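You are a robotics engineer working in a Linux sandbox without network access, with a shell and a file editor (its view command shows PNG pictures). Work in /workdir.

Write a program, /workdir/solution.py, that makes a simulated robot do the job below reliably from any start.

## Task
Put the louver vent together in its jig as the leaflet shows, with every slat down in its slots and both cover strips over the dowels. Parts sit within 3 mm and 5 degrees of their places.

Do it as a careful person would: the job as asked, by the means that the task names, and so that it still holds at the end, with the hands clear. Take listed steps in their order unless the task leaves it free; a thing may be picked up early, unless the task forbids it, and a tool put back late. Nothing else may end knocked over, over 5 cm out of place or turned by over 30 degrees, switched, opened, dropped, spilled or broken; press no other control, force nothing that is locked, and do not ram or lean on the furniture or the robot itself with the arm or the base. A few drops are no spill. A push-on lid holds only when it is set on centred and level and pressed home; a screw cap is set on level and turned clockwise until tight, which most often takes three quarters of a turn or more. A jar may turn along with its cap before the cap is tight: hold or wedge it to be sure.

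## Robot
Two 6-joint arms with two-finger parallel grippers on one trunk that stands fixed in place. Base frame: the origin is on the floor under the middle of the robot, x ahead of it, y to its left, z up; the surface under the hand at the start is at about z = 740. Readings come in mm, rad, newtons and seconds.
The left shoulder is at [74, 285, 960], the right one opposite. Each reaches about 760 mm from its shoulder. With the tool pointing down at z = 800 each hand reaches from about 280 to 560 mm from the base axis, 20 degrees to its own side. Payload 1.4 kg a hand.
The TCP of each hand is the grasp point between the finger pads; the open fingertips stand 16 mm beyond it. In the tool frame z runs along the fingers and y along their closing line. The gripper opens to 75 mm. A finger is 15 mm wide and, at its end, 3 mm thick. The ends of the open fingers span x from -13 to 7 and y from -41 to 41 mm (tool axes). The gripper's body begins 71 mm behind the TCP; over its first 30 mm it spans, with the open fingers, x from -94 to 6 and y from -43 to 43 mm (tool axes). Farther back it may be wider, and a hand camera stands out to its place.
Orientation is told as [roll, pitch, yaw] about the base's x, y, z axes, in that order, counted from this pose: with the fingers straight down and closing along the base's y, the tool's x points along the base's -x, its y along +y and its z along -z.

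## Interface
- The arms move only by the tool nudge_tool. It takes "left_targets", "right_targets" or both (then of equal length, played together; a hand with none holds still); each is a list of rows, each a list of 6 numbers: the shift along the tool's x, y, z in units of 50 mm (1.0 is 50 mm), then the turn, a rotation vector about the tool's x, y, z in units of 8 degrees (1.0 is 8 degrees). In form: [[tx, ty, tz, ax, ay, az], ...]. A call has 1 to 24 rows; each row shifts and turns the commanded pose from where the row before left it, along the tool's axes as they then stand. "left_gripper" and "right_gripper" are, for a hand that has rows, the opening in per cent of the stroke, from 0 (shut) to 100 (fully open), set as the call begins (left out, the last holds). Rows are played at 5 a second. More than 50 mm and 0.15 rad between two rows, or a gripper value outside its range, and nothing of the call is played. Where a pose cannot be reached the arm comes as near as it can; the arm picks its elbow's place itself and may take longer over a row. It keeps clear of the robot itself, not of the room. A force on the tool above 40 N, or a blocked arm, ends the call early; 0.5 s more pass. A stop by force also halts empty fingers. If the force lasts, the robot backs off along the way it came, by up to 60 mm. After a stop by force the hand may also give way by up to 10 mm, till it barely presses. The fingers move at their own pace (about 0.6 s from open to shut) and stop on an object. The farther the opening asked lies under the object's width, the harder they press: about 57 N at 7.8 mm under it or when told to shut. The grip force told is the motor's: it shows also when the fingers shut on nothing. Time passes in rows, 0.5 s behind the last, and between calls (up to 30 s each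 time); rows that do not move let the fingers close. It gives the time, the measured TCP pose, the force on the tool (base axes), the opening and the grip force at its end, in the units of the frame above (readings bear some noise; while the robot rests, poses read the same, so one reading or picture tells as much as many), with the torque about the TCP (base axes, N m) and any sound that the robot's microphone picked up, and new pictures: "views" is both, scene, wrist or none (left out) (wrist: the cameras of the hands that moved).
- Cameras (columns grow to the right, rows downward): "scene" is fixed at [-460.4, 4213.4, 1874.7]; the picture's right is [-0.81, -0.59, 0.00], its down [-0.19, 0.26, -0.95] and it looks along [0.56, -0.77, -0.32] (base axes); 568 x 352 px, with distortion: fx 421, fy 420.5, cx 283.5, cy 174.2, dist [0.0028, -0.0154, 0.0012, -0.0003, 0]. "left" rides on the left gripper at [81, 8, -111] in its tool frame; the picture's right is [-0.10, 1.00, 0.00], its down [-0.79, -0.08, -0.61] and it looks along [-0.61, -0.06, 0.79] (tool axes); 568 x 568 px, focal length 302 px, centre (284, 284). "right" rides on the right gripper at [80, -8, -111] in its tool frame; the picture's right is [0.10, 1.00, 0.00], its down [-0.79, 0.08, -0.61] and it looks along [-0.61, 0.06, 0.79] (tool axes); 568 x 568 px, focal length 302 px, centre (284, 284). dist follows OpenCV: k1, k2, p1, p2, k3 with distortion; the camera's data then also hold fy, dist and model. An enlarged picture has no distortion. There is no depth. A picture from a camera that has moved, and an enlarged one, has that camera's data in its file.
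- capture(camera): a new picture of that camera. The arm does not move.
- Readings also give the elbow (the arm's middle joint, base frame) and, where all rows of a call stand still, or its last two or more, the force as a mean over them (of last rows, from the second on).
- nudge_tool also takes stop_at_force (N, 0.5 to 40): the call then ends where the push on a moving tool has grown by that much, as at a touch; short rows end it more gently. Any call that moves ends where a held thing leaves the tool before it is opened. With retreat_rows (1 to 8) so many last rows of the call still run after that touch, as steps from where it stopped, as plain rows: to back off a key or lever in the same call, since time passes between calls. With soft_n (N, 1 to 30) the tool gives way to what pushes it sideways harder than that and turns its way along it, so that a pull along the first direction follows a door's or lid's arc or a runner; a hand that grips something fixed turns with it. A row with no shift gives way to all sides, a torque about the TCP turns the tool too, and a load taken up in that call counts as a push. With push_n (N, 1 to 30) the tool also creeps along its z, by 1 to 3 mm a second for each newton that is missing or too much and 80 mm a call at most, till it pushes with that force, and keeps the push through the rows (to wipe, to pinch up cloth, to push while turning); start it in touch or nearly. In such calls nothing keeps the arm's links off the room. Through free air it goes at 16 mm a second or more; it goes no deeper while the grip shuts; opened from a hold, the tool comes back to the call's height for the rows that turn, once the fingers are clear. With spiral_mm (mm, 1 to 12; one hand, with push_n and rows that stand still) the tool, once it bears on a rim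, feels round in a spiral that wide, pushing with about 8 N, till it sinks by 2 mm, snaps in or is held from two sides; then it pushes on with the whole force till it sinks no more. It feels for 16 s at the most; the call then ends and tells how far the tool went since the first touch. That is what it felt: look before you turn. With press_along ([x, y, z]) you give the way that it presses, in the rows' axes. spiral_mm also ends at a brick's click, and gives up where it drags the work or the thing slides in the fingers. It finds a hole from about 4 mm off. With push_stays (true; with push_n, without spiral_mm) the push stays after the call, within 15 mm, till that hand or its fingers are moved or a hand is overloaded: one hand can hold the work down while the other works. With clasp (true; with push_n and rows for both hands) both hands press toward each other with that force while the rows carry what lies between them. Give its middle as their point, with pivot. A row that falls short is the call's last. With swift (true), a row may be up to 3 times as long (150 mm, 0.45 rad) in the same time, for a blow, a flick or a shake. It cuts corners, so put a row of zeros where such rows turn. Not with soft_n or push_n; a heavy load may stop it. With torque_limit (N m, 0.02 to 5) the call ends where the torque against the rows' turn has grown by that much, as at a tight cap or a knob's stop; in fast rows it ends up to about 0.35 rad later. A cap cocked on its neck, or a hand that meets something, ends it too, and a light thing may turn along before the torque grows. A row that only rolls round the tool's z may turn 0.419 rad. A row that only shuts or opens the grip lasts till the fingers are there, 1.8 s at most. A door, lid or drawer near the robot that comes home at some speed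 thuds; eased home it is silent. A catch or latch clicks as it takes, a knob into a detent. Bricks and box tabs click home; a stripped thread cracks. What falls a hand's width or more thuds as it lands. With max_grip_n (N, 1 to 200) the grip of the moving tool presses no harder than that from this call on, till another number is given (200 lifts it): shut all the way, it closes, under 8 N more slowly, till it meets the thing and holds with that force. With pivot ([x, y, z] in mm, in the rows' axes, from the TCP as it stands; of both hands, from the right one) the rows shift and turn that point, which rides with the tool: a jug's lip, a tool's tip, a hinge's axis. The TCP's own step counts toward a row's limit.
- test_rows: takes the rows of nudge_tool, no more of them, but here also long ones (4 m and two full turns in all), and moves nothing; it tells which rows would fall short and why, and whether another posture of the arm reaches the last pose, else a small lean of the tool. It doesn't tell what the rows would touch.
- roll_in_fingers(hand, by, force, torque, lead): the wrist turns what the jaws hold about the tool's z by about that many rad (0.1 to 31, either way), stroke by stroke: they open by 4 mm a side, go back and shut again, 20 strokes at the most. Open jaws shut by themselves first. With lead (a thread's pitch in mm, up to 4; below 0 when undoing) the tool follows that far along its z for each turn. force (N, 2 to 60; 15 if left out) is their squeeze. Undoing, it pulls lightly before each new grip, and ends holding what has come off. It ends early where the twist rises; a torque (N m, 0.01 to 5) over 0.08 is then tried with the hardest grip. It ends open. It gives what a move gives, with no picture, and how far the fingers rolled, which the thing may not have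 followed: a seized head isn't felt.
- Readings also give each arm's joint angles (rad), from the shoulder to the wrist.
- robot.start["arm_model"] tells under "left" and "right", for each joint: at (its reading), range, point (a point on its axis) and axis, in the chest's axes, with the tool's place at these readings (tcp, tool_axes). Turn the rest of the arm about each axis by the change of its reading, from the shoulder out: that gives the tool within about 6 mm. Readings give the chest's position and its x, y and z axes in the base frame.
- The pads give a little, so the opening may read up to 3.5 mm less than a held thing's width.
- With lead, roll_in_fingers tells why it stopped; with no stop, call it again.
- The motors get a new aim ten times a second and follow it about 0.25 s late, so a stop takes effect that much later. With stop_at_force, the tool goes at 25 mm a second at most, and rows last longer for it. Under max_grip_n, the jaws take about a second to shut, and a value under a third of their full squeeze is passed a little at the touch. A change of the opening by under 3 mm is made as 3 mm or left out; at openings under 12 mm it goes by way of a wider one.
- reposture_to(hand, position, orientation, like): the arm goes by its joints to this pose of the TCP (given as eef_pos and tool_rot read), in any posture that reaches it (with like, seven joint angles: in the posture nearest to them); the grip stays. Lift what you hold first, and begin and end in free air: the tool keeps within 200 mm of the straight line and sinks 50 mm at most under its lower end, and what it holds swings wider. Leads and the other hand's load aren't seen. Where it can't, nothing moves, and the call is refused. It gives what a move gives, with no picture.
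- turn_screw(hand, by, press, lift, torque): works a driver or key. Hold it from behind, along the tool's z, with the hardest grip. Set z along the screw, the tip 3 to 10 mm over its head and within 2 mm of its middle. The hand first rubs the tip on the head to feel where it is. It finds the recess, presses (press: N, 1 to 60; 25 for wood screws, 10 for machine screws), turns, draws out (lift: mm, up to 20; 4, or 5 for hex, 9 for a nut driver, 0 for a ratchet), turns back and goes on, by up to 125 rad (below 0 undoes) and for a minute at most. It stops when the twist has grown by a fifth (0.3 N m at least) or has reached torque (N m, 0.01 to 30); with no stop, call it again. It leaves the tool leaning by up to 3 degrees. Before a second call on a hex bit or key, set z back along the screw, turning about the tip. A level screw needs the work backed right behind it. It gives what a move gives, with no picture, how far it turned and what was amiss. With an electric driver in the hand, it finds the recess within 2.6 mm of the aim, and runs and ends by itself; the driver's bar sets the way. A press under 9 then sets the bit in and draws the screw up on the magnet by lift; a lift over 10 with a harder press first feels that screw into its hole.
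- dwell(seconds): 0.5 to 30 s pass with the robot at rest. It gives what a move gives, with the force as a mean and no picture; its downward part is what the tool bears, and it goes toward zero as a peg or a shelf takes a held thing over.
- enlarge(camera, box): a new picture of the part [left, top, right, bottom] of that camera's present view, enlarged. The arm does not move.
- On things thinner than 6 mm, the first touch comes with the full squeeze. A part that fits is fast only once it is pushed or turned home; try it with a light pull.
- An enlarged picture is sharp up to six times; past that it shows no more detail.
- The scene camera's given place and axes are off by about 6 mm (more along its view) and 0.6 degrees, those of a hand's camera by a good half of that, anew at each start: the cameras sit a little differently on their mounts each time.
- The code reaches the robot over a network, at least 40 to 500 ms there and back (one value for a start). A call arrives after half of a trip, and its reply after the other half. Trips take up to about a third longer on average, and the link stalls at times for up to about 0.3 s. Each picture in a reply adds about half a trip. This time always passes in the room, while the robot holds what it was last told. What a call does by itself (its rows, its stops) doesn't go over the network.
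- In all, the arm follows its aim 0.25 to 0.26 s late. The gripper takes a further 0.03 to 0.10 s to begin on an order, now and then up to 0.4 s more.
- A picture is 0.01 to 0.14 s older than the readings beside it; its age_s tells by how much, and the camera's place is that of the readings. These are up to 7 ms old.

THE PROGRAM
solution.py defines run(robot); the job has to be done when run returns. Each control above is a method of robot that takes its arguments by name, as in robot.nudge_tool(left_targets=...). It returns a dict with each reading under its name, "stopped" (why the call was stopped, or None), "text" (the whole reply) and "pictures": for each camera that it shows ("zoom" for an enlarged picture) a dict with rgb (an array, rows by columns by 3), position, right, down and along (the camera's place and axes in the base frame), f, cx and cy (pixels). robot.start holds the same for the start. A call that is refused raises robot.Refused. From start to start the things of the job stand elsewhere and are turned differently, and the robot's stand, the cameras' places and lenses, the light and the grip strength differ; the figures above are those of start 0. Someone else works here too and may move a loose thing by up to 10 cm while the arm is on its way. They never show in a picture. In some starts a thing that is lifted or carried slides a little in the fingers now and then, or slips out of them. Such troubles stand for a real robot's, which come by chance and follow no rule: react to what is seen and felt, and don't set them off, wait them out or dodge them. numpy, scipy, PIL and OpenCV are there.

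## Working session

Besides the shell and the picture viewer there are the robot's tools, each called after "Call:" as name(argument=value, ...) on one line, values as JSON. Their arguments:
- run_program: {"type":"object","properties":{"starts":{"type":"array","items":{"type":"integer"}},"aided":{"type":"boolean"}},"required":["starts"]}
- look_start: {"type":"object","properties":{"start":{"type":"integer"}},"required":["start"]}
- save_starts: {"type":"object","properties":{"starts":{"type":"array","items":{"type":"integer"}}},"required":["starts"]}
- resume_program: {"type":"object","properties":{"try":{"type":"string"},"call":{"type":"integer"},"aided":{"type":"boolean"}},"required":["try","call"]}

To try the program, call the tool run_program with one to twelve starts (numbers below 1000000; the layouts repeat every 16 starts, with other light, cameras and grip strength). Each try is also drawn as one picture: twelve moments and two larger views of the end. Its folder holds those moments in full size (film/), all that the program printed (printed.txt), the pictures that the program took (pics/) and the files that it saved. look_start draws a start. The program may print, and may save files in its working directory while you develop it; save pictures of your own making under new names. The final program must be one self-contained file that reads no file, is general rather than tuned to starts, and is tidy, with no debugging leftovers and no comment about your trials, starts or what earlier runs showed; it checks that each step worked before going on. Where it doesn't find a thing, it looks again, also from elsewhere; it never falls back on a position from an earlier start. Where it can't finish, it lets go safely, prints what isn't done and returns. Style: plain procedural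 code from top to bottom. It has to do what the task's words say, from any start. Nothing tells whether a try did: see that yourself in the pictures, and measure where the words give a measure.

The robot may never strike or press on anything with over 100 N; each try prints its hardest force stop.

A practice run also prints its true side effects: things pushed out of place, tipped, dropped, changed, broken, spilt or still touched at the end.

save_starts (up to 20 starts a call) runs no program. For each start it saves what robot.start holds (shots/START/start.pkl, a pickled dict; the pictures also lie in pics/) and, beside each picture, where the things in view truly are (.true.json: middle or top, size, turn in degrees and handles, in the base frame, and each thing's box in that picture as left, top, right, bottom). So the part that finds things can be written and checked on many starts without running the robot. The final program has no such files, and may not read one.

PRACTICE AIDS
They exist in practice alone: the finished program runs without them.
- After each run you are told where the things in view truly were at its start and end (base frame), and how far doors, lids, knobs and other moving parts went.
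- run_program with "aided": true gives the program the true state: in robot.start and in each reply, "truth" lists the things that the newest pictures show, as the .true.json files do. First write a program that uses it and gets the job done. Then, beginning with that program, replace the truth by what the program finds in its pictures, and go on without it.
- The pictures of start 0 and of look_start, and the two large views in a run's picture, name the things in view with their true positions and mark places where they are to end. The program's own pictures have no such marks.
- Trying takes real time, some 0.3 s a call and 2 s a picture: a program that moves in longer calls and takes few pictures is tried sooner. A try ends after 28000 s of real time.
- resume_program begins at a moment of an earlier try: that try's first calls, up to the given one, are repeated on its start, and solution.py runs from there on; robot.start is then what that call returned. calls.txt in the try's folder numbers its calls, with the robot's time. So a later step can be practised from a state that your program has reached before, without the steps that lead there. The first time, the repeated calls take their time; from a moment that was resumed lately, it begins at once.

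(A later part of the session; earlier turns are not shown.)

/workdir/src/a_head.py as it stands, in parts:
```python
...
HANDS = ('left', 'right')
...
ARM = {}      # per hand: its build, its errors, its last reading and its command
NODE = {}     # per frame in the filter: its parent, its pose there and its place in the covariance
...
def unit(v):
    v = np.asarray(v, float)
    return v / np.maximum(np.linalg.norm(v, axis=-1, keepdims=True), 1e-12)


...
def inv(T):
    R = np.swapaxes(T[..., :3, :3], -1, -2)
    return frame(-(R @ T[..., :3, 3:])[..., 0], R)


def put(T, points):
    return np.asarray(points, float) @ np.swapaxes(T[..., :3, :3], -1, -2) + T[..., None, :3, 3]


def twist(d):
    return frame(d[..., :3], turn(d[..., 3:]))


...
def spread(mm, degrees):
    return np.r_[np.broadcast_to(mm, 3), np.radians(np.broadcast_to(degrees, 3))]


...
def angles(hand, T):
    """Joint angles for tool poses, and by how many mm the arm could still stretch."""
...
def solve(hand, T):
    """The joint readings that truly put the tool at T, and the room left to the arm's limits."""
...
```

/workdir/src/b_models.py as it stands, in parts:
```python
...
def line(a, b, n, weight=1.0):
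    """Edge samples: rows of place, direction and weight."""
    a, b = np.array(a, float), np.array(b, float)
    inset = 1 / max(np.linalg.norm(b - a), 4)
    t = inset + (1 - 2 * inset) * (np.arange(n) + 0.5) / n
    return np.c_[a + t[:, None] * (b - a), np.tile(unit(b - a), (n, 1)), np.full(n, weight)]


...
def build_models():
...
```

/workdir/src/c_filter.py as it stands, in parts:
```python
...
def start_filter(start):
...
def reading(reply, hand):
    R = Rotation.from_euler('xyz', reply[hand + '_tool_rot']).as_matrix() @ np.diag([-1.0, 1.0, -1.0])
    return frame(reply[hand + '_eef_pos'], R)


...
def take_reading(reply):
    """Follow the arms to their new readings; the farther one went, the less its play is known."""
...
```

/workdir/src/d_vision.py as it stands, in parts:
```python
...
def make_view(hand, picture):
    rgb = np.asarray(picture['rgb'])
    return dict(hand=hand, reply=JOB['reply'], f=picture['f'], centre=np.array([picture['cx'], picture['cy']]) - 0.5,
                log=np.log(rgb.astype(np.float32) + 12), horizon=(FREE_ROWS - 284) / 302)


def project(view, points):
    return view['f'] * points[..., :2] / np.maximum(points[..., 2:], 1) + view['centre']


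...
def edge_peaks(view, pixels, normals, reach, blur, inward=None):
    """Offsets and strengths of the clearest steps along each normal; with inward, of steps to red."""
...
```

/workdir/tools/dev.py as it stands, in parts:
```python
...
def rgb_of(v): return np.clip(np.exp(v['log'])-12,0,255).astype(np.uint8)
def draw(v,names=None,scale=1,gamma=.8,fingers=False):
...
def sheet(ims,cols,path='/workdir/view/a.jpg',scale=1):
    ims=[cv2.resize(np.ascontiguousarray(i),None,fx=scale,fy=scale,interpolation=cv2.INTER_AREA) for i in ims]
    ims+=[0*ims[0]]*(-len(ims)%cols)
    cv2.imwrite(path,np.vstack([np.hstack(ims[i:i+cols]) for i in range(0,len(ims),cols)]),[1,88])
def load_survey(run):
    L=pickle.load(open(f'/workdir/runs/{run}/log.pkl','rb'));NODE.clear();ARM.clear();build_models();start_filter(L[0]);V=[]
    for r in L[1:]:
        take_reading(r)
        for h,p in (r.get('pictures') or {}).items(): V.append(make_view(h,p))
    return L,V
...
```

View /workdir/view/a.jpg

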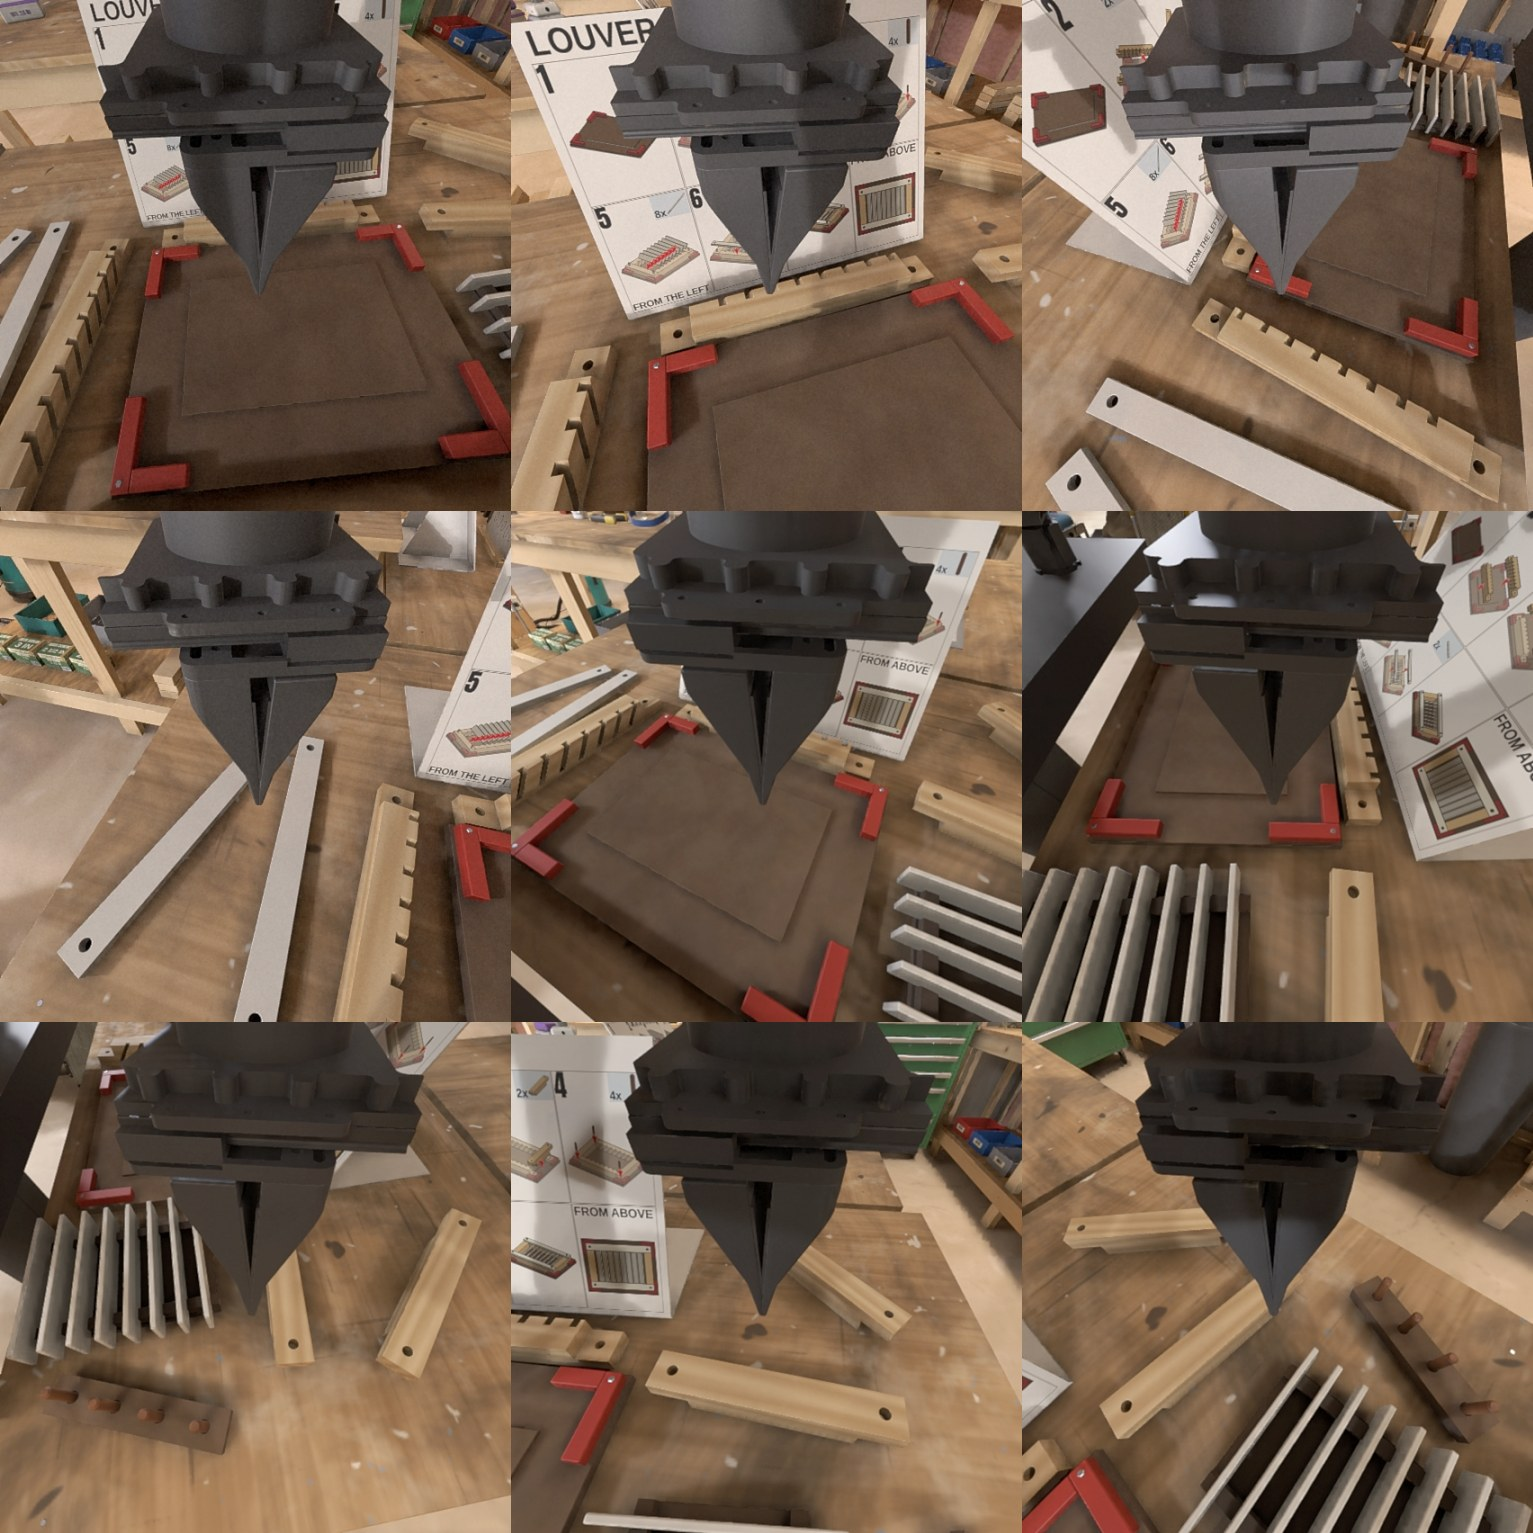

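```bash
cd /workdir
cat > /tmp/t.py <<'E'
exec(open('/workdir/tools/dev.py').read())
for run in ('008_start8','008_start9','008_start13'):
    L,V=load_survey(run)
    prev={h:angles(h,reading(L[0],h))[0] for h in HANDS}
    for i,r in enumerate(L[1:]):
        h='left' if 1<=i<=7 else 'right'
        c=angles(h,r['cmd'])[0];a=angles(h,reading(r,h))[0]
        if run=='008_start8' or i in(2,3,4,9,10): print(h[0],np.degrees(c-prev[h]).round(),np.degrees(c-a).round(2),(r['cmd']-reading(r,h))[:3,3].round(1))
        prev[h]=c
    print()
print(ARM['left']['links'],ARM['left']['wrist'],ARM['left']['shoulder'],ARM['left']['base'])
print(L[3]['text'][:1500])
E
python3 /tmp/t.py
```

```text
r [  6.  12. -11.  -1.  -0.   6.] [-0.02 -0.21  0.1  -0.19  0.1   0.38] [0.3 0.5 0.3]
l [14. -7. 10. -3. -0. 14.] [ 0.1  -0.44  0.72 -0.44 -0.24 -0.01] [-1.1  0.6 -0.6]
l [ 12.  23. -31.   2.   1.  22.] [-0.17  0.7  -0.91  0.62  0.11 -0.26] [ 0.1 -1.3 -1.1]
l [ 13. -10.  18.   1. -10. -52.] [-0.01 -0.3   0.09 -0.16 -0.27  0.06] [ 0.2 -0.8  1.7]
l [  7.  -1.  -2.   1.  13. 126.] [ 0.22  0.15 -0.34  0.08  0.08  0.31] [1.2 1.7 0.5]
l [  21.   10.  -13.    5.   -8. -104.] [ 0.2   0.52 -0.65  0.16 -0.41  0.01] [ 1.7  0.7 -0.7]
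l [ 9. -8. 12. -8.  3. 49.] [ 0.17 -0.17  0.04 -0.17  0.14  0.28] [-0.2  1.8  0.8]
l [ -5. -18.  21.   2.   2.  15.] [ 0.14  0.11 -0.39  0.12  0.15  0.32] [0.7 1.7 1. ]
r [ 41.  25. -30.   2.  -1.  21.] [ 0.04  0.19  0.03 -0.14 -0.23  0.27] [ 0.5  0.2 -1.4]
r [-16.   9. -10.   6.  -3. -81.] [-0.11  0.41 -0.29  0.12 -0.34  0.05] [ 1.2 -1.3 -1.2]
r [-30.  -8.  12.  -5.  -6. -20.] [ 0.02 -0.67 -0.05  0.33 -0.19 -0.16] [-0.7 -0.4  4.8]
r [  7.  11. -20.   1.   9.  81.] [ 0.08  0.12 -0.35  0.17  0.38  0.2 ] [0.4 1.9 0.6]
r [-14. -10.  17.   4.   8.  41.] [-0.19 -0.87  0.82 -0.21  0.37  0.24] [-2.   0.3  2.4]
r [ 14. -23.  26.  -1.  -6. -40.] [ 0.26 -0.24 -0.18  0.41 -0.09  0.15] [-0.9  0.8  2. ]

l [ 12.  23. -31.   2.   1.  22.] [-0.1   0.78 -1.03  1.01  0.05  0.09] [-0.8 -0.2 -1. ]
l [ 13. -10.  18.   1. -10. -52.] [ 0.24 -0.52  0.47 -0.17 -0.33 -0.3 ] [-0.5  0.7  1.7]
l [  7.  -1.  -2.   1.  13. 126.] [-0.01 -0.06 -0.16  0.02  0.13  0.09] [0.7 0.3 1.1]
r [-16.   9. -10.   6.  -3. -81.] [-0.06  0.12 -0.    0.11  0.14 -0.24] [-0.3 -0.3 -0.8]
r [-30.  -8.  12.  -5.  -6. -20.] [-0.16 -0.06 -0.54  0.36  0.15 -0.2 ] [ 0.9 -0.7  2.5]

l [ 12.  24. -31.   2.   1.  22.] [-0.02 -0.2   0.76 -0.54  0.11  0.07] [-0.4  0.4 -1.8]
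l [ 13. -10.  18.   1. -10. -52.] [ 0.04 -0.38  0.21 -0.19 -0.21 -0.13] [ 0.1 -0.4  1.7]
l [  7.  -1.  -2.   1.  13. 126.] [ 0.09 -0.13 -0.11  0.02  0.07  0.02] [0.4 0.8 1.3]
r [-16.   9. -10.   6.  -3. -81.] [ 0.08  0.09  0.2  -0.03 -0.19 -0.1 ] [-0.5 -0.3 -1.2]
r [-30.  -8.  12.  -5.  -6. -20.] [-0.2  -0.46  0.69 -0.7  -0.03 -0.39] [ 0.  -1.5 -0.1]

[264.   252.27  74.  ] [ -43.99    0.07 -166.34] (np.float64(20.014244927051323), np.float64(960.0)) [ 59.7 299.9   0. ]
time_s: 6.0
left_eef_pos: [450.4, 129.6, 936.8]
left_tool_rot: [-0.002, -0.087, -0.173]
left_wrist_force: [-0.1, 0.2, -0.6]
left_mean force: [-0.89, 0.61, -0.71]
left_ft_torque: [0.0, 0.01, 0.02]
left_width: 0.0
left_grip_force: 34.7
left_joint angles: [0.396, 0.735, 0.0, 0.981, 1.34, 1.588, 0.222]
left_elbow: [242.0, 224.0, 1155.9]
right_eef_pos: [299.6, -279.3, 959.5]
right_tool_rot: [0.0, 0.01, -0.003]
right_wrist_force: [0.0, 0.8, -0.1]
right_mean force: [0.45, 0.18, 0.35]
right_ft_torque: [0.02, 0.0, -0.05]
right_width: 0.0
right_grip_force: 39.2
right_joint angles: [0.072, 0.059, 0.0, 1.847, 1.244, 1.569, 0.075]
right_elbow: [96.0, -296.9, 1224.1]
left joints allow a turn about the tool's z of: [2.269, -1.745]
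chest position: [-0.3, -0.1, 960.0]
chest axes: [[1.0, 0.0, 0.0], [0.0, 1.0, 0.0], [0.0, 0.0, 1.0]]
```

```bash
cd /workdir; cat > /tmp/t.py <<'E'
exec(open('/workdir/tools/dev.py').read())
L,V=load_survey('008_start8')
ims=[]
def crop(v):
    im=draw(v,[],scale=4,gamma=.55,fingers=True)[::-1,::-1]
    return im[200*4:340*4,170*4:400*4][::-1,::-1]
for h in HANDS:
    take_reading(L[0]);ims.append(crop(make_view(h,L[0]['pictures'][h])))
for k in (0,10):
    take_reading(V[k]['reply']);ims.append(crop(V[k]))
sheet(ims,2,scale=.85)
E
python3 /tmp/t.py
```

```text
(no output)
```

View /workdir/view/a.jpg

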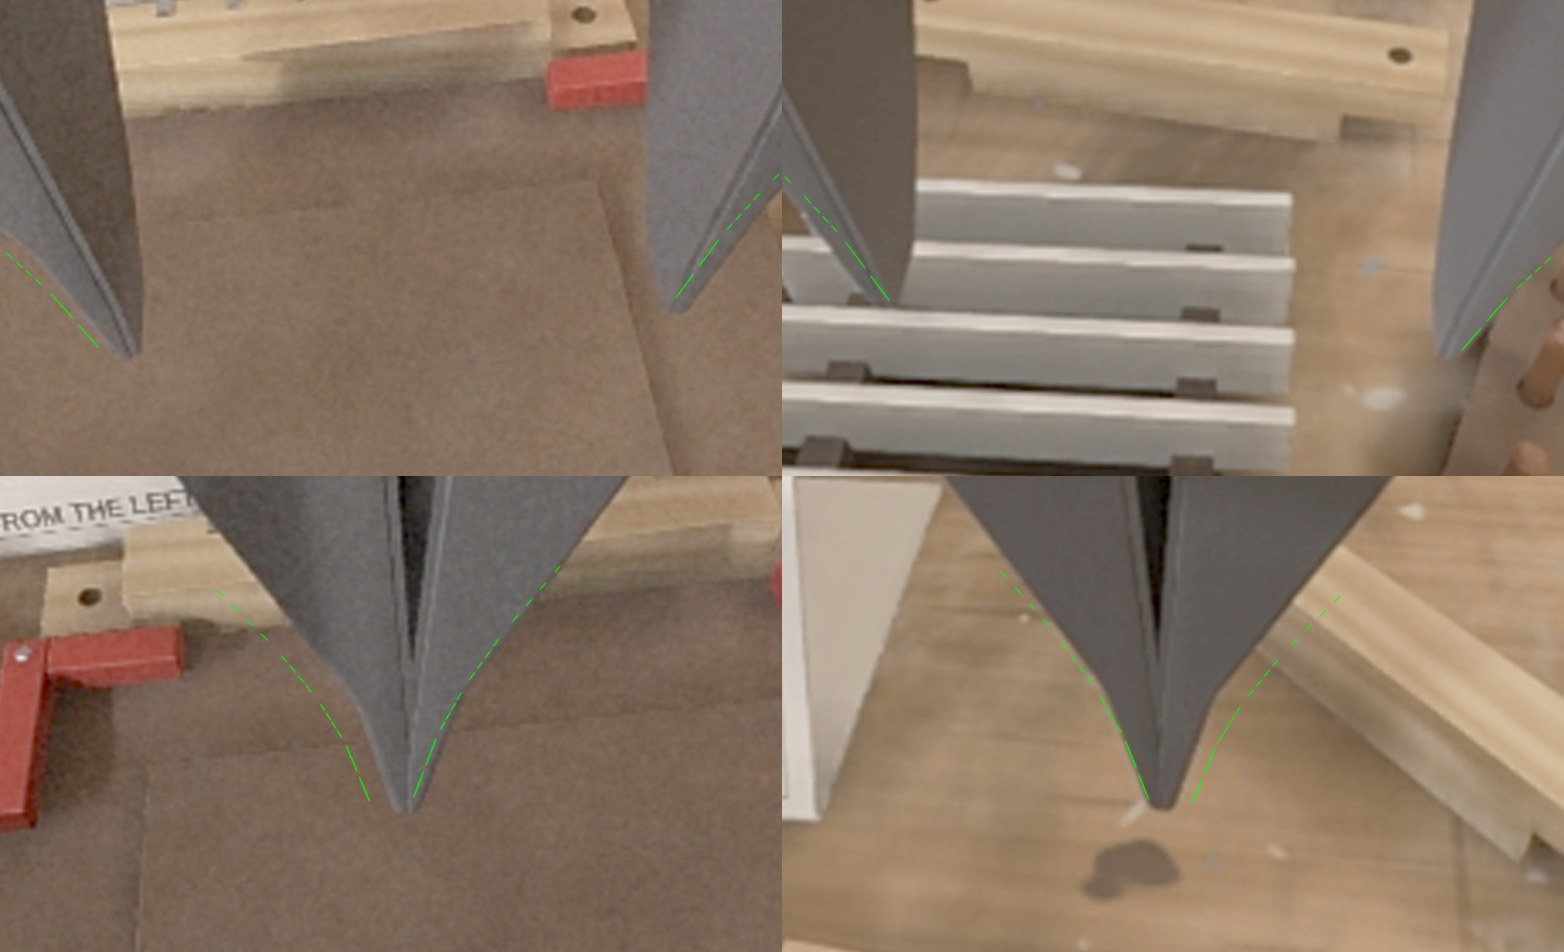

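```bash
cd /workdir; cat > tools/fing.py <<'E'
exec(open('/workdir/tools/dev.py').read())
from scipy.optimize import least_squares
build_models();D=[]
for s in range(16):
    st=pickle.load(open(f'/workdir/shots/{s}/start.pkl','rb'));NODE.clear();ARM.clear();start_filter(st)
    for h in HANDS: D.append((make_view(h,st['pictures'][h]),NODE[h+' camera']['T'],st[h+'_width']))
zb=np.array([16,12,6,0,-8,-16,-26.])
def edges(p,w):
    E=[]
    for s in(-1,1):
        o=[(7,p[0],16),(7,p[1],p[2]),(7,p[3],-26)];b=[(x,0,z) for x,z in zip(p[4:11],zb)]
        L=[line(o[0],o[1],8),line(o[1],o[2],8),line((7,-1,16+p[11]),(7,p[0]+1,16+p[11]),2)]+[line(b[k],b[k+1],2) for k in range(6)]
        e=np.vstack(L);e[:,1]=s*(e[:,1]+w/2);e[:,4]*=s;E.append(e)
    return np.vstack(E)
p=np.array([1.5,7,-8,16,-7,-13,-19,-25,-33,-42,-54,0.]);d=np.zeros((len(D),6));sg=spread(3,.35)
def proj(k,p,dk):
    v,M,w=D[k];e=edges(p,w);C=inv(M@twist(dk));a=project(v,put(C,e[:,:3]));t=unit(project(v,put(C,e[:,:3]+e[:,3:6]))-a)
    return a,np.c_[-t[:,1],t[:,0]]
for it,(reach,wd) in enumerate([(16,6),(12,4),(8,2.5),(6,1.5),(4,1),(4,.8),(4,.8)]):
    obs=[]
    for k in range(len(D)):
        a,n=proj(k,p,d[k]);off,st=edge_peaks(D[k][0],a,n,reach,.9);sc=st*np.exp(-.5*(off/wd/1.5)**2);j=sc.argmax(1);r=np.arange(len(a))
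        obs.append((a+n*off[r,j][:,None],n,np.sqrt(sc[r,j])))
    def res(k,p,dk):
        a,_=proj(k,p,dk);q,n,w=obs[k];return w*((a-q)*n).sum(1)/(wd/2)
    for _ in range(4):
        rows=[];rr=[]
        for k in range(len(D)):
            r0=res(k,p,d[k]);W=1/np.sqrt(1+r0**2/2);J=np.zeros((len(r0)+6,12+6*len(D)))
            for i in range(12): J[:-6,i]=W*(res(k,p+1e-3*np.eye(12)[i],d[k])-r0)/1e-3
            for i in range(6): J[:-6,12+6*k+i]=W*(res(k,p,d[k]+1e-5*np.eye(6)[i])-r0)/1e-5
            J[-6:,12+6*k:18+6*k]=np.diag(1/sg);rows.append(J);rr.append(np.r_[W*r0,d[k]/sg])
        J=np.vstack(rows);r=np.concatenate(rr);dm=np.r_[np.full(12,.5),np.zeros(6*len(D))];dm[11]=1e6
        x=-np.linalg.solve(J.T@J+np.diag(dm),J.T@r);p+=x[:12];d+=x[12:].reshape(-1,6)
    print(it,p,np.median(np.abs(r))*wd/2)
print(d.mean(0),d.std(0))
ims=[]
for k in (0,5,16,27):
    v=D[k][0];im=cv2.resize((255*(rgb_of(v)[...,::-1]/255.)**.55).astype(np.uint8),None,fx=4,fy=4,interpolation=cv2.INTER_CUBIC)
    for q in proj(k,p,d[k])[0]: cv2.circle(im,tuple((((q+.5)*4-.5)*16).astype(int).tolist()),24,(0,255,0),-1,cv2.LINE_AA,4)
    ims.append(im[210*4:350*4,140*4:430*4][::-1,::-1])
sheet(ims,2,scale=.65)
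E
python3 tools/fing.py
```

```text
0 [  1.39   6.64  -9.85  13.71  -7.22 -11.17 -17.31 -20.99 -25.97 -28.13 -45.48  -0.  ] 0.8836410255660112
1 [  1.95   6.81 -10.3   13.33  -6.64  -9.63 -15.73 -19.82 -24.68 -29.13 -33.88  -0.  ] 0.34267862796630005
2 [  2.16   6.92 -10.37  13.41  -6.01  -9.38 -15.17 -19.56 -24.17 -29.3  -35.17  -0.  ] 0.2490000005058291
3 [  2.05   6.73 -10.15  13.31  -6.65 -10.29 -15.78 -20.07 -24.81 -29.92 -36.03  -0.  ] 0.19886151296472476
4 [  1.91   6.58 -10.15  13.17  -7.36 -10.88 -16.3  -20.61 -25.35 -30.41 -36.56  -0.  ] 0.17104203447781935
5 [  1.87   6.54 -10.16  13.14  -7.59 -11.08 -16.59 -20.81 -25.56 -30.62 -36.79  -0.  ] 0.156291010172124
6 [  1.91   6.57 -10.17  13.16  -7.47 -10.9  -16.46 -20.72 -25.46 -30.52 -36.73  -0.  ] 0.15138442862232326
[ 0.43 -1.08  3.06  0.    0.    0.  ] [1.75 2.26 3.94 0.   0.   0.  ]
```

View /workdir/view/a.jpg

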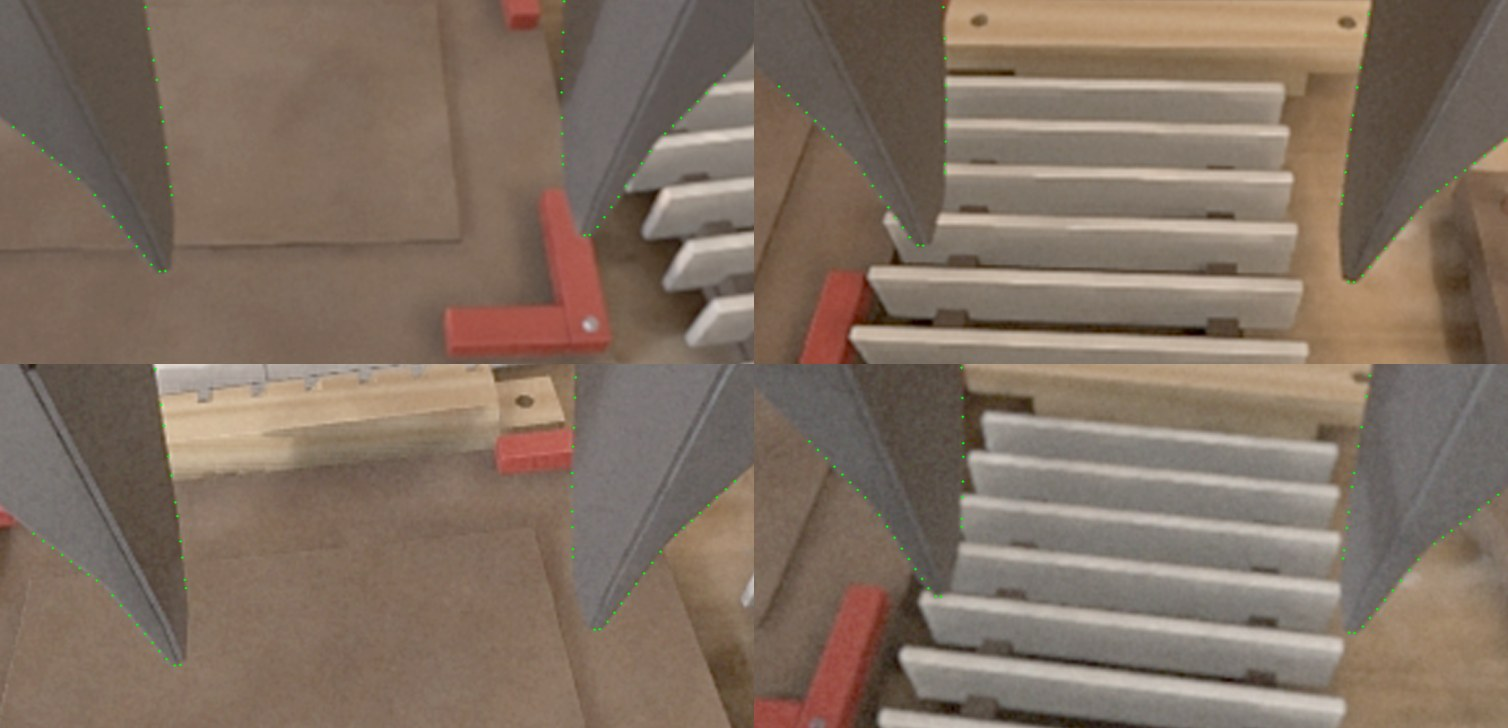

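```bash
cd /workdir; cat > tools/fing.py <<'E'
exec(open('/workdir/tools/dev.py').read())
build_models();D=[];K=0
for s in range(16):
    L,V=load_survey(f'{"007" if s<8 else "008"}_start{s}');take_reading(L[0])
    for h in HANDS:
        M=NODE[h+' camera']['T'];D.append((make_view(h,L[0]['pictures'][h]),M,L[0][h+'_width'],K))
        for v in [v for v in V if v['hand']==h][1:4:2]: D.append((v,M,v['reply'][h+'_width'],K))
        K+=1
zb=np.array([16,12,6,0,-8,-16,-26.])
def edges(p,w):
    E=[]
    for s in(-1,1):
        o=[(7,p[0],16),(7,p[1],p[2]),(7,p[3],-26)];b=[(x,p[11],z) for x,z in zip(p[4:11],zb)]
        L=[line(o[0],o[1],8),line(o[1],o[2],8),line((7,-1,16),(7,p[0]+1,16),2)]+[line(b[k],b[k+1],2) for k in range(6) if w>40]
        e=np.vstack(L);e[:,1]=s*(e[:,1]+w/2);e[:,4]*=s;E.append(e)
    return np.vstack(E)
p=np.array([1.91,6.57,-10.17,13.16,-7.47,-10.9,-16.46,-20.72,-25.46,-30.52,-36.73,0]);d=np.zeros((K,6));sg=spread(3,.35)
def proj(k,p,dk):
    v,M,w,_=D[k];e=edges(p,w);C=inv(M@twist(dk));a=project(v,put(C,e[:,:3]));t=unit(project(v,put(C,e[:,:3]+e[:,3:6]))-a)
    return a,np.c_[-t[:,1],t[:,0]]
for it,(reach,wd) in enumerate([(16,6),(12,4),(8,2.5),(6,1.5),(4,1),(4,1),(4,.8),(4,.8),(4,.8)]):
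    obs=[]
    for k in range(len(D)):
        a,n=proj(k,p,d[D[k][3]]);off,st=edge_peaks(D[k][0],a,n,reach,.9);sc=st*np.exp(-.5*(off/wd/1.5)**2);j=sc.argmax(1);r=np.arange(len(a))
        obs.append((a+n*off[r,j][:,None],n,np.sqrt(sc[r,j])))
    def res(k,p,dk):
        a,_=proj(k,p,dk);q,n,w=obs[k];return w*((a-q)*n).sum(1)/(wd/2)
    for _ in range(2):
        rows=[];rr=[]
        for k in range(len(D)):
            m=D[k][3];r0=res(k,p,d[m]);W=1/np.sqrt(1+r0**2/2);J=np.zeros((len(r0),12+6*K))
            for i in range(12): J[:,i]=W*(res(k,p+1e-3*np.eye(12)[i],d[m])-r0)/1e-3
            for i in range(6): J[:,12+6*m+i]=W*(res(k,p,d[m]+1e-5*np.eye(6)[i])-r0)/1e-5
            rows.append(J);rr.append(W*r0)
        J=np.vstack(rows);r=np.concatenate(rr);dm=np.r_[np.full(12,.5),np.tile(sg**-2,K)]
        x=-np.linalg.solve(J.T@J+np.diag(dm),J.T@r+np.r_[np.zeros(12),(d/sg**2).ravel()]);p+=x[:12];d+=x[12:].reshape(-1,6)
    if it>5:print(it,p,np.median(np.abs(r))*wd/2)
print(d.mean(0),d.std(0),d[::2].mean(0),d[1::2].mean(0));print(d[:,2].round(1))
E
python3 tools/fing.py
```

```text
6 [  1.56   6.25 -10.69  12.61  -8.46 -12.17 -17.58 -21.71 -26.61 -31.61 -38.03  -0.08] 0.1485388391227096
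7 [  1.57   6.25 -10.7   12.6   -8.43 -12.1  -17.52 -21.67 -26.57 -31.57 -38.01  -0.09] 0.14547247544371708
8 [  1.57   6.25 -10.69  12.6   -8.4  -12.06 -17.49 -21.64 -26.54 -31.55 -37.99  -0.1 ] 0.14490647484707592
[ 0.62 -0.43  4.    0.   -0.   -0.  ] [1.74 2.09 4.04 0.01 0.01 0.  ] [ 0.13 -0.2   2.97  0.    0.   -0.  ] [ 1.11 -0.66  5.04  0.   -0.    0.  ]
[ 3.4  0.5  6.  10.3  0.8  7.4  0.   2.3 -0.3 11.9  7.   8.3  3.   2.2  4.4  1.7  3.1  8.3  2.6  0.7  3.   8.6 -2.7  0.4  9.4 11.7 -1.3 -4.2  6.4  4.6  2.6  5.9]
```

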